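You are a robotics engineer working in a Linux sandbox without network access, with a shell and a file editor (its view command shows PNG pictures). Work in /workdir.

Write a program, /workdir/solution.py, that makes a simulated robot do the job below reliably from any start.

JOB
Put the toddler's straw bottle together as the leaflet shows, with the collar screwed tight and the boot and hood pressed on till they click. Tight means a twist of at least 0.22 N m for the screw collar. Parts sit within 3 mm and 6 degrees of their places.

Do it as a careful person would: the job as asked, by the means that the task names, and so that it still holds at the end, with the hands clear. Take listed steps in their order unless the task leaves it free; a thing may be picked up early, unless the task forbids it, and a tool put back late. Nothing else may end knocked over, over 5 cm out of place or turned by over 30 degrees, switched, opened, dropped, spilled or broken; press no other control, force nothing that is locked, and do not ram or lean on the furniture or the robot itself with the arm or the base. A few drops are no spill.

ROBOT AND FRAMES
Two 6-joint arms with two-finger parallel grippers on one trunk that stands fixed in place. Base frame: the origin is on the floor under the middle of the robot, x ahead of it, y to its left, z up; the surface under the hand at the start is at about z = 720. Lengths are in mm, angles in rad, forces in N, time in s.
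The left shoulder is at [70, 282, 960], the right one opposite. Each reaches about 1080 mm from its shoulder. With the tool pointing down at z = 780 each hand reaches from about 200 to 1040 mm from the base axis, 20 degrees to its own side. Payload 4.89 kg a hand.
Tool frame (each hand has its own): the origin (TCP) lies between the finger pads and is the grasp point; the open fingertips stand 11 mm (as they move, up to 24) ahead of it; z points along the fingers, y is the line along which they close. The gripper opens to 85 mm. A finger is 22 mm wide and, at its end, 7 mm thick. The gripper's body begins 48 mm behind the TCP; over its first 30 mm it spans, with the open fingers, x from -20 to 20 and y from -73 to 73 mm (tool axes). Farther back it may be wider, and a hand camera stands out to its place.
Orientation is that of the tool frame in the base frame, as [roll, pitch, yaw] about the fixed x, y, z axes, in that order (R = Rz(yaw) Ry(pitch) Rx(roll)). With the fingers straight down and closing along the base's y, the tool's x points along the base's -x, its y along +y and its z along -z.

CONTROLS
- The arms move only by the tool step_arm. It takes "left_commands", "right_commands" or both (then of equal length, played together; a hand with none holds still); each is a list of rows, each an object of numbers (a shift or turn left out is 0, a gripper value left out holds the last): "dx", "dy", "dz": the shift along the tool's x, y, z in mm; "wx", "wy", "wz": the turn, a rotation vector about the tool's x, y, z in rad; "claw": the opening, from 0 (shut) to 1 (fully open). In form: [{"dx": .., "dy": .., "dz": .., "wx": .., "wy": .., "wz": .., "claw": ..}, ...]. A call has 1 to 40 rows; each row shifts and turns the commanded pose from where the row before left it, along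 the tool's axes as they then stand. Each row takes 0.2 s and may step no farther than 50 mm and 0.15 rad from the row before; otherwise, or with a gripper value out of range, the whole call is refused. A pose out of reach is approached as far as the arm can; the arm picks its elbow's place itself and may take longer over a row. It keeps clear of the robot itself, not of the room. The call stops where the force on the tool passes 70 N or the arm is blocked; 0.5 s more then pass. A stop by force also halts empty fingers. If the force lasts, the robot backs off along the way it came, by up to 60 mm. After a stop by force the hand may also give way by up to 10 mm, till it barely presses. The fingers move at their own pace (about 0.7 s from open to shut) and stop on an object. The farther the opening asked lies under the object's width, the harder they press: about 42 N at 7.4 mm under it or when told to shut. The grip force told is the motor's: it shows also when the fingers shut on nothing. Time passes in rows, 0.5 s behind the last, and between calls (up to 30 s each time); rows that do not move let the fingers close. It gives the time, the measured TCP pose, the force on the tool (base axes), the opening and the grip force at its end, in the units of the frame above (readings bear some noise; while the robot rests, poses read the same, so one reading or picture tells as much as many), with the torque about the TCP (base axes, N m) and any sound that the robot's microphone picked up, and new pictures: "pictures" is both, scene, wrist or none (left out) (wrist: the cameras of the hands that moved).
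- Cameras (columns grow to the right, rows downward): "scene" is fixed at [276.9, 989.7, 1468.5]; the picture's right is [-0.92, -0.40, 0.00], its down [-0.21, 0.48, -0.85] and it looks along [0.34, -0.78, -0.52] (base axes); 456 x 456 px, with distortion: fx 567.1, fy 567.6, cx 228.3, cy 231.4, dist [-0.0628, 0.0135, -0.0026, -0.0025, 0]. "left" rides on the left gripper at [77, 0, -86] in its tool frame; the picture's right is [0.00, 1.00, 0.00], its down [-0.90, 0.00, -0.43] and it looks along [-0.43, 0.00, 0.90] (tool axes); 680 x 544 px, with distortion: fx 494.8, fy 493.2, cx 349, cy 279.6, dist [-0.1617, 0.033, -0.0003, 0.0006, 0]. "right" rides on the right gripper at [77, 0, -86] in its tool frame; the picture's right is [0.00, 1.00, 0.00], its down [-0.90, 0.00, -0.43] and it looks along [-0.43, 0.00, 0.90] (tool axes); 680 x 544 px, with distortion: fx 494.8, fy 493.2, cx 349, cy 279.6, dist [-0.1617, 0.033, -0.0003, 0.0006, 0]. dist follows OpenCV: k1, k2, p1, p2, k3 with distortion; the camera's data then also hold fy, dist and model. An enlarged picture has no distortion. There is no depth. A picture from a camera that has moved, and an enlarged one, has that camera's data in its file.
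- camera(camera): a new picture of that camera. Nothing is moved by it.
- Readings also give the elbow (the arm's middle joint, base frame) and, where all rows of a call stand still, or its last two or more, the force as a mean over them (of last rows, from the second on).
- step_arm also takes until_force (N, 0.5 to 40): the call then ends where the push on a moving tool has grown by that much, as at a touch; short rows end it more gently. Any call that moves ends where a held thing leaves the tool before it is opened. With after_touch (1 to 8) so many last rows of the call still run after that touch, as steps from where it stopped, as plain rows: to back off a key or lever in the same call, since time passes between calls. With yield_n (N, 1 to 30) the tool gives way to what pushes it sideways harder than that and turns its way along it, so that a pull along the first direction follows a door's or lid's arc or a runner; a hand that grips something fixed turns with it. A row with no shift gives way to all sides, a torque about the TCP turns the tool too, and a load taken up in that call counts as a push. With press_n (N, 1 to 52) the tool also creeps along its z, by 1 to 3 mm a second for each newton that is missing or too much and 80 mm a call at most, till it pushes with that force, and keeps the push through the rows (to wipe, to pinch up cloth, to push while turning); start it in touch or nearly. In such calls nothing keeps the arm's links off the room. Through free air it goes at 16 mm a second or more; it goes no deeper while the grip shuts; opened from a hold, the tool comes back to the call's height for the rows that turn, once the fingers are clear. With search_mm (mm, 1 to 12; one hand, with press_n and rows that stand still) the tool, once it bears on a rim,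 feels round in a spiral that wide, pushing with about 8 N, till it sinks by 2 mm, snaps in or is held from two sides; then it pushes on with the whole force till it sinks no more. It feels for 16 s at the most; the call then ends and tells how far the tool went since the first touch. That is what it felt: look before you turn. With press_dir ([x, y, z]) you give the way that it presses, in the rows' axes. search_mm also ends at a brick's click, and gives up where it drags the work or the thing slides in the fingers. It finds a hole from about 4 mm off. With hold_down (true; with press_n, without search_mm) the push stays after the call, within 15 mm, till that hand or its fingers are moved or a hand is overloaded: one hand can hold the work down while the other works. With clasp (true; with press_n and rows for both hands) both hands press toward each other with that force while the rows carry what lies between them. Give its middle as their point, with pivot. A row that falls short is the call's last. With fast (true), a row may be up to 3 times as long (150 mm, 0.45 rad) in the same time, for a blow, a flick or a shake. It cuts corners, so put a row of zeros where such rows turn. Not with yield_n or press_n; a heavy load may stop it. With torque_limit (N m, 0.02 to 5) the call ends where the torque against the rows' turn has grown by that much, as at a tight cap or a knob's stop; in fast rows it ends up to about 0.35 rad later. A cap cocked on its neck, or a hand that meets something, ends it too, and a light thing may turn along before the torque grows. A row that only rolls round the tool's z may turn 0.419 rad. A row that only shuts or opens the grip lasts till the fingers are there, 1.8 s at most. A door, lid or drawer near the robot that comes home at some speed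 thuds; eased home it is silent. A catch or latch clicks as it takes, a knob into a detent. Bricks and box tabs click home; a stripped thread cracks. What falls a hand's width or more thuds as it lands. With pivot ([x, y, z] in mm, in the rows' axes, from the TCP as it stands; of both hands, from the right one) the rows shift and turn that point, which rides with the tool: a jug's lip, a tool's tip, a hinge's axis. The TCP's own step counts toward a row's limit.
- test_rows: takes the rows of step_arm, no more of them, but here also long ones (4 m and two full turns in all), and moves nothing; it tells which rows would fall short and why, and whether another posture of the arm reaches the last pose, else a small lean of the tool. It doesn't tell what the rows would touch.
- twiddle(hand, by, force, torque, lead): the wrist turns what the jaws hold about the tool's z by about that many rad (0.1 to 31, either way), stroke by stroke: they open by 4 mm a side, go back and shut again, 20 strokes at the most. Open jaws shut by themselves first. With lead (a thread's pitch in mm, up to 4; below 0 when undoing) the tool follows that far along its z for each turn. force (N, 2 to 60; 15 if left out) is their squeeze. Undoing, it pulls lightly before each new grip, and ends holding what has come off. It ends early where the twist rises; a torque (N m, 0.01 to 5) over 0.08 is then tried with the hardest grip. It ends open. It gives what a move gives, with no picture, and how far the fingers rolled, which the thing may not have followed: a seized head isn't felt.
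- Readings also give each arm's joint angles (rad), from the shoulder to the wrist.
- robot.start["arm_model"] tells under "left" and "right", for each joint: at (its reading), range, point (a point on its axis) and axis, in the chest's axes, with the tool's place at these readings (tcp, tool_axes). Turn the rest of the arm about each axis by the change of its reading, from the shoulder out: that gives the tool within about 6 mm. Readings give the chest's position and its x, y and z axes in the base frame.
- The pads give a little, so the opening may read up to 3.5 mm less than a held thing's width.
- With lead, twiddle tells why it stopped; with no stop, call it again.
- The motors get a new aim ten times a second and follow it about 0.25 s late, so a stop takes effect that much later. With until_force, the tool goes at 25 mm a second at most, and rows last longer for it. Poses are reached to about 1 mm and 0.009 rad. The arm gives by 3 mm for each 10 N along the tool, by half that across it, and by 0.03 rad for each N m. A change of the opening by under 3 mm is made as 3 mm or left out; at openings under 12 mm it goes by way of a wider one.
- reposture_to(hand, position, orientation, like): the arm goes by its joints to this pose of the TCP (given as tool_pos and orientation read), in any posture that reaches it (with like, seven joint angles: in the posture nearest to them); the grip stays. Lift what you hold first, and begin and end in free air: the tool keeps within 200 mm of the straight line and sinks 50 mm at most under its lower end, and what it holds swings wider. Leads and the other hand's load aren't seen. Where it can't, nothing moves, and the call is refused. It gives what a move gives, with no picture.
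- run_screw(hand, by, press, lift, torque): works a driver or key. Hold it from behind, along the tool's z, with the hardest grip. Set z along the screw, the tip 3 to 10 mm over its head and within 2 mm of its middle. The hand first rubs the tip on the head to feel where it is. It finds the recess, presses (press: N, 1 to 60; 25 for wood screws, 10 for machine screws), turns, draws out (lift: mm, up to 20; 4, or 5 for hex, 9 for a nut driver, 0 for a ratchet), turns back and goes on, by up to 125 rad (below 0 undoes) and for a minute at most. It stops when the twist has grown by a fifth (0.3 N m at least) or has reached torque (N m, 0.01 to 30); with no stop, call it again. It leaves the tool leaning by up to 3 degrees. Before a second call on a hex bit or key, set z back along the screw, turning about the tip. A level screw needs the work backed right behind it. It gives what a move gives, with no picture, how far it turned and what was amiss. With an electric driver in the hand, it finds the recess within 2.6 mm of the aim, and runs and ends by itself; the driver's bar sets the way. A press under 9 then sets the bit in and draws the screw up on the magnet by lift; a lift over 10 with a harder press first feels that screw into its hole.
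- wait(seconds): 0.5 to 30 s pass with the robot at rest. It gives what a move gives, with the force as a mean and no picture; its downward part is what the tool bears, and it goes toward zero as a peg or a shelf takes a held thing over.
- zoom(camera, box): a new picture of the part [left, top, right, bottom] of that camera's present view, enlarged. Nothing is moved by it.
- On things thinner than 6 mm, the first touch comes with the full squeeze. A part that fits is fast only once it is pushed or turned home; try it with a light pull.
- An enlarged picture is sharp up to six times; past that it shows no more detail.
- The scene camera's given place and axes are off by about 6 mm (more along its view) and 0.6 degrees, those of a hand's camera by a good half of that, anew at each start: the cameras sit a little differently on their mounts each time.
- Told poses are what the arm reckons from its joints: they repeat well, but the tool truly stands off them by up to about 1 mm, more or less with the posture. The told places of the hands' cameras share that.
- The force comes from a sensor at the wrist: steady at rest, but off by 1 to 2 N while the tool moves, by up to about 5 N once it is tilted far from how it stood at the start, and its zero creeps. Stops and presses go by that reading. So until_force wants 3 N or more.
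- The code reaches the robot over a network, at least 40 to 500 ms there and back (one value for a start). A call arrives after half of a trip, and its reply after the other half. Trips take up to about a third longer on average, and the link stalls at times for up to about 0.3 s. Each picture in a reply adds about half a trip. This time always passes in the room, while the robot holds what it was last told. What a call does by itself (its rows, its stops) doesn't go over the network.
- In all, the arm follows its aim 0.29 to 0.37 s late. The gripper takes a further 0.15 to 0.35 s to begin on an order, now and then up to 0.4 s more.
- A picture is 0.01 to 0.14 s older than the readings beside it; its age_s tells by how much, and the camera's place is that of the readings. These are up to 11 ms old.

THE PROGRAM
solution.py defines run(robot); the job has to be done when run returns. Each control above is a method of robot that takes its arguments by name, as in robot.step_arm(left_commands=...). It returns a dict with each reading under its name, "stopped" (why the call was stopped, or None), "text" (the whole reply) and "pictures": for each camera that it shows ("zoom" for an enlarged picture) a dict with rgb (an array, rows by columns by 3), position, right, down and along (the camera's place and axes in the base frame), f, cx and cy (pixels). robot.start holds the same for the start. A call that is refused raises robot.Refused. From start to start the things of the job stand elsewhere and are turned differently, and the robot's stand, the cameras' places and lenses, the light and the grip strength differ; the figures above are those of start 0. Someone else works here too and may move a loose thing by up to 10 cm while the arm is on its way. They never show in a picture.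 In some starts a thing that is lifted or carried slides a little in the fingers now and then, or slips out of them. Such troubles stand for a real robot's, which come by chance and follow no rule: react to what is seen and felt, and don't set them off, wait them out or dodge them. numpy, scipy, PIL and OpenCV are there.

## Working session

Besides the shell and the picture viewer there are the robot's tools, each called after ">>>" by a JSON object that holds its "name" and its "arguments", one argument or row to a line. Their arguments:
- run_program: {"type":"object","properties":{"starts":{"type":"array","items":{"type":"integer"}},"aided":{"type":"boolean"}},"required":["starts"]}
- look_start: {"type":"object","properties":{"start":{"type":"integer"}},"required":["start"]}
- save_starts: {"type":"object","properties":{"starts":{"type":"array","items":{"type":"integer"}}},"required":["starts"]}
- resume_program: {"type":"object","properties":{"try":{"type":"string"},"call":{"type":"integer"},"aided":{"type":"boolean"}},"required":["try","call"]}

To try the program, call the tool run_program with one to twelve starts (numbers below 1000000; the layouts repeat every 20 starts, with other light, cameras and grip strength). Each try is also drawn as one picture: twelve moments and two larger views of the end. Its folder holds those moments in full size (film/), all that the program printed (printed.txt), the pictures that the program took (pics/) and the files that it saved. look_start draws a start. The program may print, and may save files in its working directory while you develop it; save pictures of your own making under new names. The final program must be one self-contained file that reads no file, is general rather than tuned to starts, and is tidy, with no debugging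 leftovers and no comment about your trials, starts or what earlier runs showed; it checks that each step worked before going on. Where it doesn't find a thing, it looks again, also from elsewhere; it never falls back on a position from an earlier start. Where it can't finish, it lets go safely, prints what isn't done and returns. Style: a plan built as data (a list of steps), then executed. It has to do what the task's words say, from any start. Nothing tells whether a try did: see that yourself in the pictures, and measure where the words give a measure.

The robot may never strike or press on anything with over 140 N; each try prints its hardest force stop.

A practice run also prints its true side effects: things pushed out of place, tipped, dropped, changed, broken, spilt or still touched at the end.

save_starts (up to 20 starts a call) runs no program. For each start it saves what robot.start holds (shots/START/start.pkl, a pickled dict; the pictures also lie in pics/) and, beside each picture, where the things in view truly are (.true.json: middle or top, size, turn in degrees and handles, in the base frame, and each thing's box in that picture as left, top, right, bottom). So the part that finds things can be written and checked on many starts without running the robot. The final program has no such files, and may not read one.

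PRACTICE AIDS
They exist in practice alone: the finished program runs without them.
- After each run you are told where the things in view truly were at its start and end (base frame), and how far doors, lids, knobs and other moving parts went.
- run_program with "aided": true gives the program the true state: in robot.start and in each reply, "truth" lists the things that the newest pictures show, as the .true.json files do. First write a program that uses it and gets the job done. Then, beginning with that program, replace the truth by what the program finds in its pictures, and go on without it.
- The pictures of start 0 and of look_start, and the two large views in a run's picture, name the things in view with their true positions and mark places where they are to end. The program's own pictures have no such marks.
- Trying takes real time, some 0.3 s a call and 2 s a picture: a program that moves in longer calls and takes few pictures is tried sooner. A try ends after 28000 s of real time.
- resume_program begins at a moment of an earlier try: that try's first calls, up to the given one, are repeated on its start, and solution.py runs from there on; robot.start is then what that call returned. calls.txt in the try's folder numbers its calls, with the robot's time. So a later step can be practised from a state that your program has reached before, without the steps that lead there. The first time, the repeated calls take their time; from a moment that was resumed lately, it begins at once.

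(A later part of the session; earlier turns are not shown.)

```bash
cd /workdir; cat src/c_pictures.py
```

```text
# ---------------------------------------------------------------- pictures

CAMERA_PLACE = np.array([77.0, 0.0, -86.3])
CAMERA_AXES = turn([0, -math.asin(0.43), 0]) @ np.array([[0.0, -1, 0], [1, 0, 0], [0, 0, 1]])


class View:
    """A hand camera's picture. mount: its measured shift and turn in its own axes, and its told place's bias."""

    def __init__(self, picture, mount=np.zeros(9)):
        self.rgb = np.ascontiguousarray(picture["rgb"])
        self.told_eye = np.array(picture["position"], float)
        self.told_axes = Rotation.from_matrix(np.array([picture[k] for k in ("right", "down", "along")]).T).as_matrix()
        self.focal = np.array([picture["f"], picture.get("fy", picture["f"])], float)
        self.centre = np.array([picture["cx"], picture["cy"]], float)
        self.dist = None if picture.get("dist") is None else np.array(picture["dist"], float)
        self.size = np.array(self.rgb.shape[1::-1])
        self.smooth = cv2.GaussianBlur(self.rgb.astype(np.float32), (0, 0), 0.9)
        self.set_mount(mount)

    def set_mount(self, mount):
        self.eye = self.told_eye - mount[6:] + self.told_axes @ mount[:3]
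        self.axes = self.told_axes @ turn(mount[3:6])
        self.tool_axes = self.told_axes @ CAMERA_AXES.T
        self.tool = self.told_eye - mount[6:] - self.tool_axes @ CAMERA_PLACE

    def project(self, P):
        d = (P - self.eye) @ self.axes
        depth = np.maximum(d[..., 2], 1.0)
        x, y = d[..., 0] / depth, d[..., 1] / depth
        if self.dist is not None:
            k1, k2, p1, p2, k3 = self.dist
            r2 = np.minimum(x * x + y * y, 1.5)
            g = 1 + r2 * (k1 + r2 * (k2 + r2 * k3))
            x, y = x * g + 2 * p1 * x * y + p2 * (r2 + 2 * x * x), y * g + p1 * (r2 + 2 * y * y) + 2 * p2 * x * y
        return np.stack([x, y], -1) * self.focal + self.centre

    def rays(self, uv):
        xy = (np.array(uv, float).reshape(-1, 2) - self.centre) / self.focal
        if self.dist is not None:
            xy = cv2.undistortPoints(xy[:, None], np.eye(3), self.dist)[:, 0]
        return unit(np.c_[xy, np.ones(len(xy))] @ self.axes.T)

    def on_level(self, uv, z):
        rays = self.rays(uv)
        return self.eye + rays * ((z - self.eye[2]) / rays[:, 2])[:, None]

    def inside(self, uv, margin=2):
        return ((uv >= margin) & (uv <= self.size - 1 - margin)).all(-1)

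    def scale(self, point):
        """Pixels to the millimetre at a point."""
        return self.focal[0] / max((point - self.eye) @ self.axes[:, 2], 1.0)

    def sample(self, uv, image=None):
        uv = uv.astype(np.float32)
        return cv2.remap(self.smooth if image is None else image, uv[..., 0], uv[..., 1], cv2.INTER_LINEAR,
                         borderMode=cv2.BORDER_REPLICATE)


def outline(view, shape, pose, hidden=None, spacing=1.2):
    """The part's edges that a view should show: points in the part's frame, pixels, and normals in the picture."""
    P, T = shape.edges(pose.local(view.eye), spacing)
    uv = view.project(pose.world(P))
    along = unit(view.project(pose.world(P + 0.01 * T)) - uv + 1e-12)
    keep = view.inside(uv)
    if hidden is not None:
        keep &= ~hidden(pose.world(P), view.eye)
    return P[keep], uv[keep], (along[:, ::-1] * [1, -1])[keep]


def nearest_edges(view, uv, normals, reach):
    """For each pixel: the offset along its normal to the most telling edge within reach, and that edge's strength."""
    span = int(math.ceil(reach)) + 2
    offsets = np.arange(-span, span + 0.25, 0.5)
    line = view.sample(uv[:, None] + normals[:, None] * offsets[:, None])
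    slope = np.linalg.norm(line[:, 2:] - line[:, :-2], axis=-1)
    left, mid, right = slope[:, :-2], slope[:, 1:-1], slope[:, 2:]
    offsets = offsets[2:-2]
    worth = np.sqrt(mid) * (mid >= left) * (mid > right) * np.exp(-(offsets / reach) ** 2)
    best = worth.argmax(1)
    left, mid, right, worth = (a[np.arange(len(uv)), best] for a in (left, mid, right, worth))
    fine = 0.25 * (left - right) / np.minimum(left - 2 * mid + right, -1e-6)
    return offsets[best] + fine.clip(-0.5, 0.5), mid * (worth > 0)


def best_shift(view, uv, normals, reach):
    """The shift in the picture, within reach, that lays the edges best on those that it shows."""
    shrink = min(1.0, 14.0 / reach)
    image = cv2.resize(view.smooth, None, fx=shrink, fy=shrink, interpolation=cv2.INTER_AREA)
    gx, gy = cv2.Sobel(image, cv2.CV_32F, 1, 0) / 8, cv2.Sobel(image, cv2.CV_32F, 0, 1) / 8
    tensor = np.dstack([(gx * gx).sum(2), 2 * (gx * gy).sum(2), (gy * gy).sum(2)])
    span = int(reach * shrink) + 1
    shifts = np.mgrid[-span:span + 1, -span:span + 1].reshape(2, -1).T
    J = view.sample(((uv + 0.5) * shrink - 0.5)[:, None] + shifts, tensor)
    nx, ny = normals[:, :1], normals[:, 1:]
    across = J[..., 0] * nx * nx + J[..., 1] * nx * ny + J[..., 2] * ny * ny
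    total = J[..., 0] + J[..., 2] + 1.0
    score = ((across / total).clip(0, 1) ** 2 * np.minimum(total, 400) ** 0.25).sum(0)
    return shifts[score.argmax()] / shrink


def has_colour(rgb, colour):
    r, g, b = np.moveaxis(np.log(rgb + 3.0), -1, 0)
    (cool, warm), (greenish, rosy) = COLOURS[colour]
    return (r - b > cool) & (r - b < warm) & (r + b - 2 * g > greenish) & (r + b - 2 * g < rosy)


def colour_fill(view, shape, pose, hidden=None):
    """The share of the shape's visible faces that the picture shows in their colour."""
    P, area, colours = shape.faces(pose.local(view.eye))
    uv = view.project(pose.world(P))
    keep = view.inside(uv)
    if hidden is not None and keep.any():
        keep &= ~hidden(pose.world(P), view.eye)
    if not keep.any():
        return 0.0
    rgb, area, colours = view.sample(uv[None, keep])[0], area[keep], colours[keep]
    return sum(area[(colours == c) & has_colour(rgb, c)].sum() for c in set(colours)) / area.sum()


@dataclass
class Fit:
    """A pose as found by its edges, with the shares of its edges, lowest edges and colour that the picture bears out."""

    pose: Pose
    support: float = 0.0
    footing: float = 0.0
    fill: float = 0.0
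    match: tuple = ()

    @property
    def score(self):
        return self.support - 0.5 * max(0.0, 0.5 - self.fill)

    @property
    def sure(self):
        return self.score > 0.75

    @property
    def holds(self):
        """Enough for a thing that is known to be there, whatever its colour looks like."""
        return self.support > 0.62


def fit(view, shape, pose, slack, search=0.0, hidden=None):
    """Lay a shape on the edges in a view. slack: how far (x, y, z, two tilts) may plausibly be off."""
    slack = np.array(slack, float)
    pivot = 0.9 * max(points[:, 1].max() for points in shape.shown.values())
    _, uv, normals = outline(view, shape, pose, hidden)
    if search and len(uv) >= 20:
        anchor = pose.at(pivot)
        ray = view.rays(view.project(anchor) + best_shift(view, uv, normals, search * view.scale(anchor)))[0]
        across = np.eye(3) - np.outer(ray, ray)
        weight = np.diag(0.01 / slack[:3] ** 2)
        pose = Pose(pose.foot + np.linalg.solve(across + weight, across @ (view.eye - anchor)), pose.axis)
    start, step = pose, np.zeros(5)
    for reach in (1.6, 1.0, 0.7, 0.5, 0.35, 0.35):
        P, uv, normals = outline(view, shape, pose, hidden)
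        if len(P) < 20:
            return Fit(pose)
        scale = view.scale(pose.at(pivot))
        offset, strength = nearest_edges(view, uv, normals, max(reach * scale, 1.5))
        weight = np.sqrt(np.clip((strength - 1.0) / 8.0, 0, 1)) / max(0.3 * reach * scale, 0.5)
        match = (view, P, uv + normals * offset[:, None], normals, weight)
        step = least_squares(lambda x: np.r_[softened(edge_misfit(match, start.moved(x, pivot))), 3 * x / slack],
                             step, x_scale=[1, 1, 1, 0.02, 0.02], max_nfev=8, method="lm").x
        pose = start.moved(step, pivot)
    good = (strength > 2.0) & (np.abs(offset) < max(0.3 * scale, 0.8))
    footing = (good * np.minimum(strength / 12.0, 1.0))[P[:, 2] < P[:, 2].min() + 0.3]
    return Fit(pose, good.mean(), footing.mean(), colour_fill(view, shape, pose, hidden), match)


def fit_at_any_depth(view, shape, pose, slack, search, hidden=None):
    """The best of some fits along the line of sight, for a camera whose place is not well known."""
    ray = unit(pose.at(shape.height) - view.eye)
    return max((fit(view, shape, Pose(pose.foot + depth * ray), slack, search, hidden) for depth in range(-20, 21, 5)),
               key=lambda found: found.score)


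def edge_misfit(match, pose):
    view, P, seen, normals, weight = match
    return ((view.project(pose.world(P)) - seen) * normals).sum(1) * weight


def softened(error):
    return np.sign(error) * np.sqrt(np.log1p(error * error))


def patches(view, name, level, count=4):
    """The places on a level where a wide picture shows most of a part's colour, in a patch of its size."""
    part = PARTS[name]
    mask = has_colour(view.smooth, part.colour)
    size = 0.6 * part.mark[1] * view.focal[0] / max(view.eye[2] - level, 100.0)
    if part.colour == "white":
        grey = view.rgb[..., 1]
        mask &= view.smooth[..., 1] > 1.12 * cv2.medianBlur(grey, 2 * int(3 * size) + 1)
    mask = mask.astype(np.float32)
    blob = cv2.GaussianBlur(mask, (0, 0), size) - 0.7 * cv2.GaussianBlur(mask, (0, 0), 2.2 * size)
    rows, cols = np.nonzero((blob >= cv2.dilate(blob, np.ones((int(3 * size),) * 2))) & (blob > 0.03))
    uv = np.c_[cols, rows][np.argsort(-blob[rows, cols])[:count]]
    if len(uv) == 0:
        return []
    return [P for P, ray in zip(view.on_level(uv, level), view.rays(uv)) if ray[2] < -0.3]


def sightings(view, shape, floor, hidden):
    """Where a wide picture may show a shape standing on a level, the likeliest first."""
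    fits = []
    for name, z in [layer for layer in shape.layers if layer[0] in shape.shown][-3:]:
        height, radius = PARTS[name].mark
        for P in patches(view, name, floor + z + height):
            guess = Pose([P[0], P[1], floor])
            fits.append(fit(view, shape, guess, [30, 30, 0.2, 0.003, 0.003], max(radius, 12), hidden))
    return sorted((f for f in fits if f.score > 0.35), key=lambda f: -f.score)


def nearest_turn(angle, near, period):
    """The angle, give or take whole periods, that lies nearest to another."""
    return near + (angle - near + period / 2) % period - period / 2


def handles_bearing(view, pose):
    """The bearing, give or take half a turn, in which the handles stand out from their ring at a pose."""
    a, r = np.meshgrid(np.radians(np.arange(0, 360, 0.5)), np.arange(30.0, 45.0))
    uv = view.project(pose.world(np.stack([r * np.cos(a), r * np.sin(a), 3 + 0 * a], -1)))
    yellow = (has_colour(view.sample(uv), "yellow") & view.inside(uv)).mean(0) ** 10
    mean = (yellow * np.exp(2j * a[0])).sum()
    if abs(mean) < max(8.0, 0.6 * yellow.sum()):
        raise Retry("the handles do not show which way they point")
    return np.angle(mean) / 2


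def print_bearing(view, pose):
    """The bearing, give or take a quarter turn, that the handles are to have by the sheep printed on the bottle."""
    eye = pose.local(view.eye)
    a, z = np.meshgrid(math.atan2(eye[1], eye[0]) + np.radians(np.arange(-56, 56, 0.5)), np.arange(63.0, 66.1, 0.5))
    grey = view.sample(view.project(pose.world(np.stack([27 * np.cos(a), 27 * np.sin(a), z], -1)))).mean((0, 2))
    heads = grey < 0.55 * np.median(grey)
    mean = np.exp(4j * a[0, heads]).sum()
    return np.angle(mean) / 4 - math.radians(22.5) if abs(mean) > max(8.0, 0.7 * heads.sum()) else None
```

```bash
cd /workdir; cat src/d_hands.py src/f_plan.py
```

```text
# ---------------------------------------------------------------- the hands

FULL_OPENING = 85.0
ARM_LENGTH, WRIST_OFFSET, WRIST_LINK, WRIST_TO_TOOL = 817.0, 134.0, 100.0, 242.0
ROW_KEYS = ("dx", "dy", "dz", "wx", "wy", "wz")


class Retry(Exception):
    """An attempt went wrong in a way that another one may mend."""


class Stuck(Exception):
    """The job cannot go on."""


def tip_reach(opening):
    """How far the fingertips stand ahead of the TCP at an opening."""
    return 11.0 + 0.93 * (math.sqrt(57.15 ** 2 - (opening / 2 - 5) ** 2) - 43.13)


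def hand_balls(opening):
    """Balls (x, y, z, radius) in the tool frame that cover the fingers, the gripper's body and its camera."""
    fingers = [(0, side * (opening / 2 + 3), z, 12) for side in (-1, 1) for z in (tip_reach(opening) - 10, -10, -30)]
    body = [(0, y, -68, 24) for y in (-52, -26, 0, 26, 52)]
    return np.array(fingers + body + [(0, 0, -125, 50), (42, 0, -100, 25), (80, 0, -98, 30)], float)


def fingers_hide(view, opening):
    """A test of which points the hand's own fingers hide from its camera."""
    tip = tip_reach(opening)

    def hidden(P, eye):
        P, eye = (P - view.tool) @ view.tool_axes, (eye - view.tool) @ view.tool_axes
        Q = P[:, None] + unit(eye - P)[:, None] * np.r_[0:60:1.5, 60:260:3.0][:, None]
        x, y, z = np.abs(Q[..., 0]), np.abs(Q[..., 1]) - opening / 2, Q[..., 2]
        pads = (x < 11.6) & (y < 7.6) & (z < tip)
        backs = (x < 8.2) & (y < 14) & (z < tip - 6)
        links = (x < 15) & (y < 19) & (z < tip - 35) | (x < 21) & (y < 60) & (z < tip - 44)
        return ((pads | backs | links) & (y > -0.6)).any(1)

    return hidden


@dataclass
class Load:
    """A part in the fingers."""

    name: str
    pose: Pose  # in the tool frame
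    origin: Pose  # where it was taken from
    opening: float
    yaw: float  # the tool's yaw for fitting it


class Hand:
    """One arm: keeps track of its commanded pose and its load, moves in straight lines and takes pictures."""

    def __init__(self, robot, side):
        self.robot, self.side = robot, side
        self.base = np.array(robot.start["chest position"], float) + robot.start["arm_model"][side]["point"][0]
        self.mount = np.zeros(9)
        self.lens = robot.camera(camera=side)["pictures"][side]
        self.reply = robot.start
        self.aim, self.axes = self.measured()
        self.load = None
        self.way_out = None
        self.sounds = ""

    def read(self, name):
        return self.reply[self.side + "_" + name]

    def measured(self):
        return np.array(self.read("tool_pos"), float), Rotation.from_euler("xyz", self.read("orientation")).as_matrix()

    @property
    def opening(self):
        return self.read("gripper_width")

    @property
    def yaw(self):
        return math.atan2(-self.axes[0, 1], self.axes[1, 1])

    def reaches(self, place, axes):
        """Whether the arm reaches a pose with its elbow still a little bent."""
        wrist = place - WRIST_TO_TOOL * axes[:, 2] - self.base
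        out = math.sqrt(max(wrist[0] ** 2 + wrist[1] ** 2 - WRIST_OFFSET ** 2, 1.0))
        bearing = math.atan2(wrist[1], wrist[0]) + math.copysign(math.atan2(WRIST_OFFSET, out), self.base[1])
        ahead = np.array([math.cos(bearing), math.sin(bearing), 0.0])
        link = WRIST_LINK * unit(np.cross(axes[:, 2], np.cross(UP, ahead)))
        return np.linalg.norm(out * ahead + wrist[2] * UP - link) < ARM_LENGTH - 10

    def homeward(self, point):
        """The level direction from a point to the arm's base."""
        return unit((self.base - point) * [1, 1, 0])

    def drawn_in(self, place, axes):
        """The nearest pose on the way to the arm's base that it reaches."""
        steps = (place + k * self.homeward(place) for k in range(0, 400, 5))
        return next((p for p in steps if self.reaches(p, axes)), place), axes

    def play(self, rows, **options):
        """Run rows and tell why they stopped, if they did."""
        self.reply = self.robot.step_arm(**{self.side + "_commands": rows}, **options)
        self.sounds += str(self.reply.get("heard", ""))
        stopped = self.reply["stopped"]
        for row in rows:
            self.aim = self.aim + self.axes @ [row.get(k, 0.0) for k in ROW_KEYS[:3]]
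            self.axes = self.axes @ turn([row.get(k, 0.0) for k in ROW_KEYS[3:]])
        place, axes = self.measured()
        if np.linalg.norm(place - self.aim) > 1.5:
            self.aim = place
        if np.linalg.norm(turn_vector(self.axes.T @ axes)) > 0.015:
            self.axes = axes
        if self.load and ("left the tool" in (stopped or "") or self.opening < self.load.opening - 3):
            name, self.load = self.load.name, None
            raise Retry(f"the {name} slipped out of the fingers")
        return stopped

    def move(self, place, axes=None, step=35.0, **options):
        """Go straight to a pose and tell why the hand stopped short, if it did."""
        swing = np.zeros(3) if axes is None else turn_vector(self.axes.T @ axes)
        shift = (np.array(place, float) - self.aim) @ self.axes
        count = max(1, math.ceil(np.linalg.norm(shift) / step), math.ceil(np.linalg.norm(swing) / 0.14))
        rows = [dict(zip(ROW_KEYS, map(float, np.r_[shift @ turn(swing * i / count), swing] / count)))
                for i in range(count)]
        for first in range(0, count, 40):
            stopped = self.play(rows[first:first + 40], **options)
            if stopped:
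                return stopped
        return None

    def settle(self, place):
        """Nudge the tool till it reads a place more closely than one move gets it there."""
        for _ in range(6):
            error = place - self.measured()[0]
            if np.linalg.norm(error) < 0.7:
                return
            self.move(self.aim + 0.6 * error)

    def lift(self, by, step=35.0, **options):
        return self.move(self.aim + by * UP, None, step, **options)

    def claw(self, opening):
        self.play([{"claw": float(np.clip(opening / FULL_OPENING, 0, 1))}])

    def release(self, gap):
        self.load = None
        self.claw(self.opening + gap)

    def let_go(self, gap=12.0):
        self.release(gap)
        self.lift(45, step=15)

    def carrying(self, pose):
        """The tool pose that has the load at a pose."""
        axes = fingers_down(self.load.yaw)
        axes = align(axes @ self.load.pose.axis, pose.axis) @ axes
        return pose.foot - axes @ self.load.pose.foot, axes

    def wide(self):
        return View(self.robot.camera(camera=self.side)["pictures"][self.side], self.mount)

    def zoom(self, points, margin):
        """An enlarged picture of some points and a margin (mm) round them."""
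        axes = self.axes @ CAMERA_AXES
        frame = View(dict(self.lens, position=self.aim + self.axes @ CAMERA_PLACE, right=axes[:, 0], down=axes[:, 1],
                          along=axes[:, 2]), np.r_[self.mount[:6], 0, 0, 0])
        points = np.array(points, float).reshape(-1, 3)
        uv, pad = frame.project(points), margin * np.array([[frame.scale(p)] for p in points])
        low, high = (uv - pad).min(0), (uv + pad).max(0)
        half = frame.size * np.clip(((high - low) / frame.size).max(), 1 / 6, 0.98) / 2
        middle = np.clip((low + high) / 2, half, frame.size - half)
        box = [int(round(b)) for b in np.r_[middle - half, middle + half]]
        view = View(self.robot.zoom(camera=self.side, box=box)["pictures"]["zoom"], self.mount)
        view.reading = self.measured()[0]
        return view

    def hidden(self, view):
        """A test of which points the fingers and their load hide in a view."""
        fingers = fingers_hide(view, self.opening)
        if self.load is None:
            return fingers
        shape, pose = alone(self.load.name), self.load.pose.carried(view.tool, view.tool_axes)
        return lambda P, eye: fingers(P, eye) | shape.hides(pose.local(P), pose.local(eye), 220)

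    def measure(self, shape, pose, slack, search=0.0, depth=math.inf):
        """Zoom in on a shape, or on so much of its top, and lay it on the picture."""
        shown = np.vstack(list(shape.shown.values()))
        radius, top = shown.max(0)
        view = self.zoom([pose.at(max(shown[:, 1].min(), top - depth)), pose.at(top)], radius + 6 + search)
        return (fit if self.mount.any() else fit_at_any_depth)(view, shape, pose, slack, search, self.hidden(view))

    def measure_load(self, slid=3.0, swung=0.0):
        """Measure how the load sits in the fingers now, given how far it may have slid and swung about the pads."""
        shape, held = alone(self.load.name), self.load.pose
        expected = held.carried(self.aim, self.axes)
        view = self.zoom([expected.foot, expected.at(shape.height)], shape.radius + 6 + slid)
        pads = np.array([0, 0, tip_reach(self.opening) - 6])
        pace = 3.0 / max(np.linalg.norm(held.foot - pads), 20.0)
        count, fits = min(int(swung / pace), 14), []
        for k in range(-count, count + 1):
            swing = turn([0, k * pace, 0])
            guess = Pose(pads + swing @ (held.foot - pads), swing @ held.axis).carried(view.tool, view.tool_axes)
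            found = fit(view, shape, guess, [3, 3, 3, 0.06, 0.06], slid, fingers_hide(view, self.opening))
            fits.append((found.support + 0.3 * found.footing + 0.06 * (k == 0), found))
        found = max(fits, key=lambda entry: entry[0])[1]
        if found.holds:
            self.load.pose = found.pose.seen_from(view.tool, view.tool_axes)
        return found


def eye_pose(distance, yaw, lean):
    """The tool pose from which a hand's camera looks straight at the origin."""
    axes = fingers_down(yaw, lean)
    return -axes @ (CAMERA_PLACE + distance * CAMERA_AXES[:, 2]), axes


def solve_mount(shape, pose, views):
    """How a hand's camera sits, from several views of one upright part: the mount, the part's pose and the misfit."""
    bias = np.mean([v.told_eye - v.told_axes @ CAMERA_AXES.T @ CAMERA_PLACE - v.reading for v in views], axis=0)
    spread = np.array([4, 4, 8, 0.012, 0.012, 0.012, 30, 30, 3])
    x = np.zeros(9)
    for method, search in ((fit_at_any_depth, 12.0), (fit, 0.0)):
        for view in views:
            view.set_mount(np.r_[x[:6], bias])
        fits = [method(view, shape, Pose(pose.foot + x[6:]), [10, 10, 5, 0.01, 0.01], search) for view in views]
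        matches = [(view, P, view.project(f.pose.world(P)), normals, weight)
                   for f in fits if f.sure for view, P, _, normals, weight in [f.match]]
        if len(matches) < len(views) - 1:
            return np.zeros(9), pose, math.inf

        def misfit(x):
            errors = [x / spread]
            for match in matches:
                view, weight = match[0], match[4]
                view.set_mount(np.r_[x[:6], bias])
                errors.append(edge_misfit(match, Pose(pose.foot + x[6:]))
                              / (0.107 * view.scale(pose.foot) * np.linalg.norm(weight)))
            return np.concatenate(errors)

        result = least_squares(misfit, x, x_scale="jac")
        x = result.x
    return np.r_[x[:6], bias], Pose(pose.foot + x[6:]), np.linalg.norm(result.fun[9:]) / math.sqrt(len(matches))


# ---------------------------------------------------------------- the plan

@dataclass(frozen=True)
class Step:
    title: str
    skill: object
    side: str
    part: str = ""
    guide: str = ""  # the part of the stack by which the hand aims
    entry: float = 0.0  # height over the boot's foot at which the part's foot meets the stack
    push: float = 0.0  # force that helps it over an edge that it catches on
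    dropped_in: bool = False  # the fingers have no room to bring it all the way down


PLAN = (
    Step("gauge the right camera", Job.gauge_camera, "right"),
    Step("find the lid's parts", Job.survey, "right"),
    Step("gauge the left camera", Job.gauge_camera, "left"),
    Step("find the body's parts", Job.survey, "left"),
    Step("stand the bottle in the boot", Job.add, "left", "bottle", guide="boot", entry=26, push=8),
    Step("press the boot on till it clicks", Job.press_on, "left", "bottle"),
    Step("set the bottle right for both hands", Job.set_bottle_right, "left"),
    Step("put the handles on", Job.add, "left", "handles", guide="bottle", entry=135, push=8),
    Step("put the neck ring on", Job.add, "left", "ring", guide="bottle", entry=135, dropped_in=True),
    Step("put the disc in", Job.add, "right", "disc", guide="bottle", entry=135, push=8),
    Step("put the straw in", Job.add, "right", "straw", guide="disc", entry=148),
    Step("put the spout on", Job.add, "right", "spout", guide="disc", entry=160, push=8),
    Step("put the collar on", Job.add, "right", "collar", guide="spout", entry=180, push=8),
    Step("hold the bottle", Job.hold_bottle, "left"),
    Step("screw the collar tight", Job.screw_tight, "right", "collar"),
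    Step("let the bottle go", Job.let_bottle_go, "left"),
    Step("put the hood on", Job.add, "right", "hood", guide="collar", entry=180, push=8),
    Step("press the hood on till it clicks", Job.press_on, "right", "hood"),
    Step("check the finished bottle", Job.check_bottle, "right", "hood"),
)


def run(robot):
    job, todo = Job(robot), list(PLAN)
    try:
        while todo:
            job.carry_out(todo[0])
            todo.pop(0)
        print("The bottle is put together.")
    except (Stuck, robot.Refused) as trouble:
        print(f"Stopped: {trouble}. Not done: {'; '.join(step.title for step in todo)}.")
    job.clear_away()
```

```bash
cd /workdir; sed -n 1,260p src/e_job.py
```

```text
# ---------------------------------------------------------------- the job

TABLE = 720.0
PARKING = {"left": (430.0, 380.0, 1060.0), "right": (430.0, -380.0, 1060.0)}
LOOSE_PARTS = {"left": ("bottle", "handles", "ring"), "right": ("disc", "straw", "spout", "collar", "hood")}
LOOKOUTS = {"left": (770.0, 220.0), "right": (780.0, -160.0)}
FURTHER_LOOKOUTS = ((680, 30), (800, 30), (560, 180), (560, -180), (720, 400), (720, -380), (430, 0))
GAUGING_VIEWS = ((380, 0, 0), (290, 1.3, 0), (220, 0, 0), (290, -1.3, 0), (290, 0, -0.35), (260, 0, 0.45))
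HANDLES_BEARING = math.radians(84)  # give or take 0.42, this lets the left hand hold the bottle under the handles
YAWS = (0.0, 0.5, -0.5, 1.0, -1.0, 1.5, -1.5)
RING_YAWS = (-1.57, 1.57, -1.0, 1.0, 0.0)
UPRIGHT = (0.003, 0.003)
PLAY = 2.2  # how far off its height a part may seem and still count as in its place
PITCH, STROKE, TIGHT = 4.0, 3.0, 0.36
ATTEMPTS = 6
WIGGLE = [{"dx": 0.9 * math.cos(k * math.pi / 4), "dy": 0.9 * math.sin(k * math.pi / 4)} for k in (*range(8), *range(4, 12))]


class Job:
    """What is known of the table, and the skills that the plan is made of."""

    def __init__(self, robot):
        self.hands = {side: Hand(robot, side) for side in PARKING}
        self.loose = {}
        self.layers = (("boot", 0.0),)
        self.stack = None
        self.bearing = HANDLES_BEARING
        self.attempt = 0

    # ---- getting about

    def obstacles(self, skip=None):
        """Upright cylinders (x, y, radius, top) round everything known to stand on the table."""
        things = [(name, pose) for name, pose in self.loose.items() if name != skip]
        if self.stack is not None and skip != "stack":
            things += [(name, self.stack.raised(z)) for name, z in self.layers]
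        return np.array([(*pose.at(alone(name).height * s)[:2], max(alone(name).radius, PARTS[name].hang[1]),
                          max(pose.foot[2] + alone(name).radius * math.sin(pose.tilt), pose.at(alone(name).height)[2]))
                         for name, pose in things for s in (0, 0.5, 1)] + [(0, 0, 0, TABLE)])

    def clearance(self, place, axes, opening, skip=None):
        balls, things = hand_balls(opening), self.obstacles(skip)
        centres = place + balls[:, :3] @ axes.T
        beside = np.linalg.norm(centres[:, None, :2] - things[:, :2], axis=-1) - things[:, 2]
        above = centres[:, 2:] - things[:, 3]
        return (np.hypot(beside.clip(0), above.clip(0)) - balls[:, 3:]).min()

    def travel(self, hand, place, axes):
        """Go to a pose: up, across above everything on the table, and down."""
        if not hand.reaches(place, axes):
            raise Retry(f"the {hand.side} hand does not reach its place")
        below = 40.0
        if hand.load:
            below = max(below, hand.load.pose.foot[2] + PARTS[hand.load.name].hang[0] + 5)
        legs = [(place, axes)]
        if np.linalg.norm((place - hand.aim)[:2]) > 12 or np.linalg.norm(turn_vector(hand.axes.T @ axes)) > 0.1:
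            level = max(self.obstacles()[:, 3].max(), TABLE + 150) + below + 20
            corners = ((hand.aim, hand.axes), (place, axes))
            legs = [hand.drawn_in(np.r_[p[:2], level], a) for p, a in corners if p[2] < level - 1] + legs
        for leg in legs:
            if hand.move(*leg):
                raise Retry(f"the {hand.side} hand was stopped on its way")
        if np.linalg.norm(hand.aim - place) > 10:
            raise Retry(f"the {hand.side} hand fell short of its place")

    def park(self, hand):
        if np.linalg.norm(hand.aim - PARKING[hand.side]) > 5:
            self.travel(hand, np.array(PARKING[hand.side]), fingers_down())

    def use(self, side):
        """The hand of a side, with the other one out of its way."""
        for hand in self.hands.values():
            if hand.side != side:
                self.park(hand)
        return self.hands[side]

    def viewpoint(self, hand, point, distance, yaw=0.0, lean=0.0):
        """A tool pose that points the camera at a point, as nearly as asked as there is room and reach for."""
        for tip in np.arange(0.0, 0.9, 0.05):
            swing = turn(tip * np.cross(UP, hand.homeward(point)))
            for farther in range(0, 200, 15):
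                place, axes = (swing @ a for a in eye_pose(distance + farther, yaw, lean))
                if self.clearance(point + place, axes, hand.opening) > 15:
                    break
            if hand.reaches(point + place, axes):
                break
        return point + place, axes

    def look_at(self, hand, point, distance, yaw=0.0, lean=0.0):
        self.travel(hand, *self.viewpoint(hand, point, distance, yaw, lean))

    # ---- finding things

    def spot(self, hand, view, shape, rests):
        """A shape's pose if a wide picture shows it and an enlarged one bears that out."""
        for rest in rests:
            for guess in sightings(view, shape, TABLE + rest, hand.hidden(view))[:3]:
                found = hand.measure(shape, guess.pose, [6, 6, 2, 0.03, 0.03], 5.0)
                if found.sure:
                    return found.pose
        return None

    def search(self, hand, shape, rests, near=None):
        """Look for a shape from one lookout after another, first where it was last seen."""
        points = [LOOKOUTS[hand.side], *LOOKOUTS.values(), *FURTHER_LOOKOUTS]
        views = ([(near.foot[:2], 0.0)] if near else []) + [(p, 0.0) for p in dict.fromkeys(points)]
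        for point, yaw in views + [(p, 0.9) for p in LOOKOUTS.values()]:
            self.look_at(hand, np.r_[point, TABLE], 450, yaw, -0.3)
            pose = self.spot(hand, hand.wide(), shape, rests)
            if pose is not None:
                return pose
        raise Stuck(f"the {shape.layers[-1][0]} is nowhere to be seen")

    def find_stack(self, hand):
        foot = self.search(hand, shape_of(self.layers), PARTS["boot"].rests, self.stack).foot
        self.stack = Pose([foot[0], foot[1], np.clip(foot[2], TABLE, TABLE + max(PARTS["boot"].rests))])

    def survey(self, step):
        """Note where the parts on a hand's side stand."""
        hand = self.use(step.side)
        self.look_at(hand, np.r_[LOOKOUTS[step.side], TABLE], 450, 0.0, -0.3)
        view = hand.wide()
        for name in LOOSE_PARTS[step.side]:
            pose = self.spot(hand, view, standing(name), PARTS[name].rests[:1])
            if pose is not None:
                self.loose[name] = pose

    def gauge_camera(self, step):
        """Measure how a hand's camera sits on its mount, with the boot as the target."""
        hand = self.use(step.side)
        self.find_stack(hand)
        shape, views = alone("boot"), []
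        middle = self.stack.at(shape.height / 2)
        for distance, yaw, lean in GAUGING_VIEWS:
            self.look_at(hand, middle, distance, yaw, lean)
            views.append(hand.zoom(middle, shape.radius + 16))
        mount, pose, misfit = solve_mount(shape, self.stack, views)
        if misfit > 3 + self.attempt:
            raise Retry("the pictures of the boot do not agree")
        hand.mount, self.stack = mount, pose

    def locate(self, hand, name):
        """Bring the hand over a loose part and measure its pose from there."""
        shape = standing(name)
        hand.claw(2 * shape.radius + 20)
        for _ in range(3):
            if name not in self.loose:
                self.loose[name] = self.search(hand, shape, PARTS[name].rests)
            pose = self.loose[name]
            self.look_at(hand, pose.at(shape.height), 180)
            found = hand.measure(shape, pose, [8, 8, 2, 0.02, 0.02], 10.0)
            if found.sure:
                self.loose[name] = found.pose if found.pose.tilt > 0.04 else found.pose.righted(shape.height)
                return self.loose[name]
            self.loose[name] = self.search(hand, shape, PARTS[name].rests, self.loose.pop(name))
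        raise Retry(f"the {name} cannot be measured")

    def measure_stack(self, hand, shown):
        """Look at the stack from above and measure the pose of some of its parts."""
        shape = shape_of(self.layers, shown)
        hand.claw(72)
        for _ in range(2):
            self.travel(hand, self.stack.at(shape.height + 70), fingers_down())
            found = hand.measure(shape, self.stack, [4, 4, 3, 0.02, 0.02], 6.0, depth=45)
            if found.holds:
                return found.pose
            self.find_stack(hand)
        raise Retry("the stack cannot be measured")

    # ---- taking a part and fitting it

    def grip(self, hand, name, pose, yaws, skip):
        """Shut the fingers on a standing part, at the first of some yaws that has room."""
        tip, width, squeeze = PARTS[name].grip
        by_wall = name == "ring"
        opening = width + (9.5 if by_wall else 12.0)
        grips = []
        for yaw in yaws:
            for lean in (0.0, 0.15, 0.3):
                axes = pose.frame @ fingers_down(yaw, lean)
                place = pose.at(tip + 11 * math.sin(lean)) + axes @ [0, 22.0 * by_wall, -tip_reach(width)]
                if hand.reaches(place + 60 * UP, axes):
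                    grips.append((min(self.clearance(place, axes, opening, skip), 20.0) - lean, yaw, place, axes))
                    break
        if not grips:
            raise Retry(f"the {name} is out of reach")
        grips.sort(key=lambda grip: -grip[0])
        grips = [grip for grip in grips if grip[0] > min(grips[0][0], 10.0) - 1]
        _, yaw, place, axes = grips[self.attempt // 2 % len(grips)]
        hand.claw(opening)
        self.travel(hand, place + (alone(name).height - tip + 27) * pose.axis, axes)
        if hand.move(place + 4 * by_wall * pose.axis, step=8, until_force=5):
            raise Retry(f"the fingers met something on their way to the {name}")
        if by_wall:
            hand.move(place - 2.5 * pose.axis, step=1, until_force=3)
        hand.claw(width - squeeze)
        if abs(hand.opening - width) > 3.2:
            raise Retry(f"the fingers did not shut on the {name}")
        hand.load = Load(name, pose.seen_from(*hand.measured()), pose, hand.opening, yaw)

    def take(self, hand, name):
        """Find a loose part, grip it and lift it off its tray."""
        pose = self.locate(hand, name)
        if name == "handles":
            bearing = nearest_turn(handles_bearing(hand.zoom(pose.foot, 50), pose), self.bearing, math.pi)
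            self.grip(hand, name, pose, (bearing, bearing - math.pi), name)
            hand.load.yaw += self.bearing - bearing
        else:
            self.grip(hand, name, pose, RING_YAWS if name == "ring" else YAWS, name)
        hand.lift(6, step=2)
        hand.lift(max(45.0, PARTS[name].hang[0] + 10), step=15)

    def put_back(self, hand):
        """Set the load down where it was taken from."""
        place, axes = hand.carrying(hand.load.origin)
        self.travel(hand, place + 60 * UP, axes)
        hand.move(place - 4 * UP, step=3, until_force=3.5)
        hand.let_go()

    def sight(self, hand, step):
        """Carry the load next to the stack's top and measure where each of the two is."""
        name, guide = hand.load.name, shape_of(self.layers, (step.guide,))
        for _ in range(3):
            place, axes = hand.carrying(self.stack.raised(step.entry + max(50.0, PARTS[name].hang[0] + 15)))
            self.travel(hand, *hand.drawn_in(place - 25 * axes[:, 0], axes))
            if not hand.measure_load(10.0, 0.5).holds:
                raise Retry(f"the {name} does not show in the fingers")
            found = hand.measure(guide, self.stack, [5, 5, 1, *UPRIGHT], 6.0, depth=35)
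            if found.holds:
                self.stack = found.pose.righted(step.entry)
                return
            self.find_stack(hand)
        raise Retry("the top of the stack cannot be measured")

    def line_up(self, hand, step):
        """Bring the load just over its way in. Returns where the tool would be with the load at the stack's foot."""
        place, axes = hand.carrying(self.stack.raised(step.entry + 10))
        hand.move(np.r_[place[:2], hand.aim[2]], axes)
        for _ in range(3):
            if hand.move(*hand.carrying(self.stack.raised(step.entry + 10)), step=10, until_force=4):
                return None
            held = hand.measure_load()
            found = hand.measure(shape_of(self.layers, (step.guide,)), self.stack, [1, 1, 0.1, 0.001, 0.001], depth=35)
            if not (held.holds and found.holds):
                return None
            error = found.pose.at(step.entry + 2) - held.pose.foot
            if held.pose.tilt < 0.03 and np.linalg.norm(error[:2]) < 3:
                floor = hand.measured()[0] + error - (step.entry + 2) * UP
                hand.move(hand.aim + error, step=4, until_force=4)
                return floor
        return None

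    def insert(self, hand, step):
        """Lower the load into its place on the stack till it bears there."""
        part = PARTS[step.part]
        rest = step.entry if step.dropped_in else part.seat + part.proud
        depth = step.entry - rest
        for _ in range(4):
            self.sight(hand, step)
            floor = self.line_up(hand, step)
```

```bash
cd /workdir; sed -n 260,510p src/e_job.py; cat dev/debug.py
```

```text
            floor = self.line_up(hand, step)
            if floor is not None:
                touched = hand.lift(-depth - 7, step=2 if depth < 50 else 4, until_force=3.5)
                for rows in ([{"dz": 0.0}] * 12, WIGGLE) if step.push else ():
                    if touched and PLAY < hand.measured()[0][2] - floor[2] - rest < depth + 1:
                        hand.play(rows, press_n=step.push)
                if touched and -4 < hand.measured()[0][2] - floor[2] - rest < PLAY:
                    if step.dropped_in:  # a finger that bore on the rim would drag the bottle along as it opens
                        hand.settle(np.r_[floor[:2], hand.measured()[0][2] + 1.6])
                    return
            hand.lift(6, step=3)
        raise Retry(f"the {step.part} does not go into its place")

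    def check_drop(self, hand, step):
        """Look at a ring that was let drop round the neck, and free it if it hangs askew."""
        shape, neck, stack = alone(step.part), shape_of(self.layers), self.stack
        hand.claw(2 * shape.radius + 10)
        self.look_at(hand, stack.at(step.entry), 175, hand.yaw, -0.25)
        view = hand.zoom(stack.at(step.entry - 7), shape.radius + 12)
        guesses = [stack.raised(PARTS[step.part].seat)]
        guesses += [Pose(stack.at(step.entry - drop), [tilt * math.cos(a), tilt * math.sin(a), 1])
                    for drop, tilt in ((0, 0.1), (7, 0.3), (7, 0.47), (13, 0.2)) for a in np.arange(12) * math.pi / 6]
        seated, *askew = [fit(view, shape, guess, [2, 2, 3, 0.1, 0.1], 3.0,
                              lambda P, eye: neck.hides(stack.local(P), stack.local(eye))) for guess in guesses]
        found = max(askew, key=lambda found: found.score)
        if found.sure and found.score > seated.score + 0.05 and found.pose.foot[2] > guesses[0].foot[2] + 4:
            self.unhook(hand, shape, found.pose)
            raise Retry(f"the {step.part} hung on the neck")

    def unhook(self, hand, shape, ring):
        """Pinch a ring along its slope, roll it level about its high side and let it drop again."""
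        slope, rise = math.atan2(ring.axis[1], ring.axis[0]), shape.radius * math.sin(ring.tilt)
        axes = turn(turn_vector(ring.frame) / 2) @ fingers_down(nearest_turn(slope + math.pi / 2, 0.0, math.pi))
        offset = (3 + rise / 2 - tip_reach(2 * shape.radius)) * axes[:, 2]
        self.travel(hand, ring.foot + offset - 35 * axes[:, 2], axes)
        if not hand.move(ring.foot + offset, step=6, until_force=4):
            hand.claw(2 * shape.radius - 3.5)
            level = self.stack.at(ring.foot[2] + rise - self.stack.foot[2])
            hand.move(level + ring.frame.T @ offset, ring.frame.T @ axes, step=2)
        hand.let_go()

    def sits_right(self, hand, step):
        """Look at a part that was let go on the stack: is it level and as far down as it should be?"""
        name = step.part
        height, seat = alone(name).height, PARTS[name].seat + PARTS[name].proud
        if step.dropped_in:
            self.check_drop(hand, step)
        hand.claw(72)
        self.look_at(hand, self.stack.at(max(shape_of(self.layers).height, seat + height)), 175, hand.yaw)
        view = hand.zoom([self.stack.at(max(seat, seat + height - 35)), self.stack.at(seat + height + 15)],
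                         alone(name).radius + 9)
        best = Fit(self.stack)
        for z in seat + np.array([0, 6, 12, 18]):
            shape = shape_of(self.layers + ((name, z),), (name,))
            found = fit(view, shape, self.stack, [3, 3, 3, 0.04, 0.04], 5.0, hand.hidden(view))
            pose = found.pose.raised(z)
            error = pose.at(height) - self.stack.at(seat + height)
            if found.score > 0.7 and abs(error[2]) < PLAY and pose.tilt < 0.08:
                self.stack = Pose(self.stack.foot + error * [1, 1, 0])
                return True
            if found.sure and found.score > best.score and not step.dropped_in:
                best, self.loose[name] = found, pose
        return False

    def add(self, step):
        """Take a part, bring it into its place, let it go there and count it to the stack."""
        hand, name = self.use(step.side), step.part
        lost_there = self.attempt > 0 and np.linalg.norm((hand.aim - self.stack.foot)[:2]) < 60
        if not (lost_there and self.sits_right(hand, step)):
            self.take(hand, name)
            self.insert(hand, step)
            hand.let_go(7.5 if step.dropped_in else 12.0)
            if not self.sits_right(hand, step):
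                raise Retry(f"the {name} does not sit right")
        self.loose.pop(name, None)
        self.layers += ((name, PARTS[name].seat + PARTS[name].proud),)

    def count_home(self, name):
        self.layers = self.layers[:-1] + ((name, PARTS[name].seat),)

    def press_on(self, step):
        """Press the top part down with the fingertips, harder and harder till it clicks."""
        hand, opening = self.use(step.side), PARTS[step.part].press
        top = self.measure_stack(hand, (step.part,)).at(shape_of(self.layers).height) + tip_reach(opening) * UP
        hand.claw(opening)
        hand.move(top + 8 * UP, fingers_down())
        hand.sounds = ""
        if not hand.move(top - 6 * UP, step=2, until_force=4):
            raise Retry(f"the fingers missed the {step.part}")
        for force in (15, 25, 35, 42, 48, 52):
            hand.play([{"dz": 0.0}] * 8, press_n=force)
            if "snap" in hand.sounds:
                hand.lift(30, step=6)
                return self.count_home(step.part)
        raise Retry(f"the {step.part} did not click")

    # ---- holding the bottle and screwing its collar down

    def read_print(self, hand):
        """Work out from the bottle's print which way the handles are to point."""
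        bottle = self.stack.raised(PARTS["bottle"].seat)
        self.look_at(hand, bottle.at(65), 330, 0.0, 0.5)
        bearing = print_bearing(hand.zoom(bottle.at(65), 35), bottle)
        self.bearing = HANDLES_BEARING if bearing is None else nearest_turn(bearing, HANDLES_BEARING, math.pi / 2)

    def way_into_reach(self):
        """The shortest shift of the stack to a free place over which both hands have reach to spare."""
        def suits(shift, spare):
            point = self.stack.at(315) + shift
            return all(hand.reaches(point - spare * hand.homeward(point), fingers_down()) for hand in self.hands.values())

        if suits(np.zeros(3), 12):
            return np.zeros(3)
        others = self.obstacles(skip="stack")
        shifts = np.mgrid[-250:100:5, -200:200:5, 0:1].reshape(3, -1).T
        room = (np.linalg.norm((self.stack.foot + shifts)[:, None, :2] - others[:, :2], axis=-1) - others[:, 2]).min(1)
        cost = np.linalg.norm(shifts, axis=1) + 10 * (90 - room).clip(0)
        return next((shift for shift in shifts[np.argsort(cost)] if suits(shift, 22)), np.zeros(3))

    def set_bottle_right(self, step):
        """Move and turn the bottle, if the hands could not work on it as it stands."""
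        hand = self.use(step.side)
        for _ in range(3):
            self.stack = self.measure_stack(hand, ("bottle",)).righted(120)
            self.read_print(hand)
            shift, swing = self.way_into_reach(), HANDLES_BEARING - self.bearing
            if not shift.any() and abs(swing) < 0.42:
                return
            self.grip(hand, "bottle", self.stack.raised(PARTS["bottle"].seat), YAWS, "stack")
            hand.load.origin = None
            hand.lift(18, step=6)
            start = hand.aim
            hand.move(start + shift, turn(swing * UP) @ hand.axes, step=12, until_force=5)
            self.stack = Pose(self.stack.foot + hand.aim - start)
            hand.lift(-30, step=2, until_force=3.5)
            hand.let_go()
        raise Retry("the bottle does not stand as the hands need it")

    def hold_bottle(self, step):
        """Grip the bottle from the side, with the fingers under its handles."""
        hand = self.use(step.side)
        self.measure_stack(hand, ("collar",))
        ring = self.stack.raised(PARTS["handles"].seat)
        self.bearing = nearest_turn(handles_bearing(hand.zoom(ring.foot, 50), ring), HANDLES_BEARING, math.pi)
        axes = fingers_down(self.bearing - math.pi / 2, math.radians(63))
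        back = -70 * unit(axes[:, 2] * [1, 1, 0]) - 8 * axes[:, 2]
        hand.claw(63)
        self.travel(hand, self.stack.at(182) + back, axes)
        if hand.move(self.stack.at(82) + back, step=20, until_force=5):
            raise Retry("the holding hand met something on its way down")
        found = hand.measure(shape_of(self.layers, ("boot", "bottle")), self.stack, [1, 1, 0.5, 0.002, 0.002], 3.0)
        if found.support < 0.45:
            raise Retry("the bottle does not show ahead of the holding hand")
        self.stack = found.pose.righted(82)
        hand.way_out = hand.aim
        if hand.move(self.stack.at(82) - 8 * axes[:, 2], step=10, until_force=4):
            raise Retry("the holding hand met something at the bottle")
        hand.claw(40)
        if abs(hand.opening - 54) > 3:
            raise Retry("the holding hand did not shut on the bottle")

    def let_bottle_go(self, step):
        self.withdraw(self.use(step.side))

    def screw_tight(self, step):
        """Turn the collar down stroke by stroke and tighten it by the twist that the wrist feels."""
        hand, part = self.hands[step.side], PARTS[step.part]
        tip, width, _ = part.grip
        shape, pose, height = shape_of(self.layers, (step.part,)), self.stack, self.layers[-1][1]
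        for _ in range(10):
            hand.claw(width + 10)
            self.travel(hand, pose.at(height + tip + tip_reach(width) + 3), fingers_down(STROKE / 2))
            found = hand.measure(shape, pose, [2, 2, 3, 0.01, 0.01], 3.0)
            if not found.holds:
                raise Retry("the collar does not show between the fingers")
            hand.move(found.pose.at(height + tip + tip_reach(width)))
            hand.play([{}] * 3)
            zero = hand.read("moment")[2]
            hand.claw(width - 22)
            stopped = hand.play([{"wz": STROKE / 24}] * 24, press_n=5, torque_limit=0.1)
            pose = found.pose.raised(-PITCH * (STROKE / 2 - hand.yaw) / (2 * math.pi))
            if stopped and pose.at(height)[2] - self.stack.at(part.seat)[2] > 3.0:
                print("The collar binds before it is down; turning it back.")
                hand.play([{"wz": -0.125, "dz": -PITCH * 0.125 / (2 * math.pi)}] * 16)
            elif stopped and self.tighten(hand, zero):
                hand.let_go()
                return self.count_home(step.part)
        raise Retry("the collar does not come tight")

    def tighten(self, hand, zero):
        """Turn on in small steps till the twist stays above what counts as tight."""
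        twists = []
        for _ in range(25):
            hand.play([{"wz": 0.025}, {}, {}])
            twists.append(hand.read("moment")[2] - zero)
            if len(twists) > 1 and min(twists[-2:]) > TIGHT:
                return True
        return False

    # ---- ending a step, and the job

    def check_bottle(self, step):
        """See that the finished bottle stands upright and as tall as it should."""
        pose = self.measure_stack(self.use(step.side), (step.part,))
        if pose.tilt > 0.08 or abs(pose.foot[2] - self.stack.foot[2]) > 3:
            raise Retry("the finished bottle does not look right")

    def withdraw(self, hand):
        """Take a hand out of the work: what it carries set down, back from the bottle's side, and up."""
        if hand.load and hand.load.origin:
            self.put_back(hand)
        elif hand.load:
            hand.lift(-30, step=2, until_force=3.5)
        if hand.read("gripper_force") > 3:
            hand.release(9.0)
        if hand.way_out is not None:
            hand.move(hand.way_out, step=15)
            hand.way_out = None
        hand.move(*hand.drawn_in(np.r_[hand.aim[:2], min(hand.aim[2] + 60, 1060)], hand.axes), step=15)

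    def carry_out(self, step):
        """Do a step of the plan, again if an attempt goes wrong."""
        for attempt in range(ATTEMPTS):
            self.attempt = attempt
            try:
                if attempt:
                    self.withdraw(self.hands[step.side])
                return step.skill(self, step)
            except Retry as trouble:
                print(f"Trouble with the step '{step.title}': {trouble}.")
        raise Stuck("too many attempts failed")

    def clear_away(self):
        """Let go of everything and take both hands clear of the work."""
        for hand in sorted(self.hands.values(), key=lambda hand: hand.way_out is not None):
            for _ in range(3):
                try:
                    self.withdraw(hand)
                    self.park(hand)
                    break
                except Retry as trouble:
                    print(f"Trouble in clearing away: {trouble}.")


# ================================================================ development only
import pickle, time
np.set_printoptions(suppress=True, linewidth=200, precision=2)
_n = [0]
_log = open('log.txt', 'w')
def log(*a):
    _log.write(' '.join(str(x) for x in a) + '\n'); _log.flush()
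_calls = [0]
def snap(tag, view, items=()):
    im = view.rgb.copy()
    for shape, pose, hidden in items:
        for u in outline(view, shape, pose, hidden)[1]:
            cv2.circle(im, (int(round(u[0]*16)), int(round(u[1]*16))), 11, (255, 0, 255), -1, cv2.LINE_AA, 4)
    cv2.putText(im, f'{_n[0]} {tag}', (5, 20), 0, .6, (255, 255, 255), 2)
    cv2.imwrite(f'dbg_{_n[0]:03d}_{tag}.jpg', im[:, :, ::-1], [1, 80]); _n[0] += 1
    return _n[0] - 1
class _Robot:
    def __init__(self, robot): self._r = robot; self.start = robot.start; self.Refused = robot.Refused
    def __getattr__(self, name):
        def call(**kw):
            r = getattr(self._r, name)(**kw); _calls[0] += 1
            if name == 'step_arm':
                side = 'left' if 'left_commands' in kw else 'right'; rows = kw[side + '_commands']
                opt = {k: v for k, v in kw.items() if 'commands' not in k}
                log(f"  c{_calls[0]} t{r['time_s']} {side[0]} n{len(rows)} {opt or ''} p{r[side+'_tool_pos']} o{np.array(r[side+'_orientation'])} F{r[side+'_ft_force']} Mz{r[side+'_moment'][2]} w{r[side+'_gripper_width']} {(r['stopped'] or '')[:75]} {r.get('heard', '')}")
            return r
        return call
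_fit = fit
import sys
_drops = []
def fit(view, shape, pose, slack, search=0.0, hidden=None):
    f = _fit(view, shape, pose, slack, search, hidden); caller = sys._getframe(1).f_code.co_name
    if caller == '<listcomp>': caller = sys._getframe(2).f_code.co_name
    if caller == 'check_drop':
        _drops.append(f)
        if len(_drops) == 49:
            b = max(_drops[1:], key=lambda f: f.score); k = snap('drop', view, [(shape, b.pose, hidden)])
            log(f'  #{k} drop seated {_drops[0].score:.2f} {_drops[0].pose.foot} askew {b.score:.2f} {b.pose.foot} {b.pose.axis}'); _drops.clear()
    if caller in ('measure', 'sits_right'):
        name = '+'.join(shape.shown)[:20]
        k = snap('see_' + name, view, [(shape, f.pose, hidden)]); top = max(p[:, 1].max() for p in shape.shown.values())
        log(f'  #{k} c{_calls[0]} {dict(measure='meas', sits_right='insp')[caller]} {name} {f.pose.foot} dtop {f.pose.at(top) - pose.at(top)} ax {f.pose.axis[:2] * 1000} sup {f.support:.2f} fill {f.fill:.2f}')
    return f
_zoom = Hand.zoom
def _z(self, points, margin):
    self._view = _zoom(self, points, margin); return self._view
Hand.zoom = _z
_check = Hand.measure_load
def _c(self, *a):
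    name = self.load.name; f = _check(self, *a); p = f.pose
    k = snap('held_' + name, self._view, [(alone(name), p, fingers_hide(self._view, self.opening))])
    log(f'  #{k} c{_calls[0]} held {name} {p.foot} ax {p.axis[:2] * 1000} in tool {self.load.pose.foot} {self.load.pose.axis[:2] * 1000} foot {f.footing:.2f} sup {f.support:.2f} fill {f.fill:.2f}')
    return f
Hand.measure_load = _c
_solve = solve_mount
def solve_mount(shape, pose, views):
    r = _solve(shape, pose, views); log('  mount', r[0][:3], r[0][3:6] * 1000, r[0][6:], r[1].foot, r[2]); return r
_hb, _pb = handles_bearing, print_bearing
def handles_bearing(view, pose, *a):
    snap('bearing', view); r = _hb(view, pose, *a); log('  handles bearing', math.degrees(r)); return r
def print_bearing(view, pose):
    snap('print', view); r = _pb(view, pose); log('  print bearing', r and math.degrees(r)); return r
_carry = Job.carry_out
def _co(self, step):
    log(f'== {step.title} (call {_calls[0]})'); self._step = step
    state = dict(loose={k: (p.foot, p.axis) for k, p in self.loose.items()}, layers=self.layers, stack=None if self.stack is None else self.stack.foot,
                 bearing=self.bearing, mounts={s: h.mount for s, h in self.hands.items()}, call=_calls[0], index=globals().get("FULL", PLAN).index(step))
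    pickle.dump(state, open(f'state_{_calls[0]:04d}.pkl', 'wb'))
    return _carry(self, step)
Job.carry_out = _co
_print = print
def print(*a):
    log('!!', *a); _print(f'c{_calls[0]}', *a)
_run = run
def run(robot):
    t = time.process_time(); _run(_Robot(robot)); log('cpu', time.process_time() - t)
```

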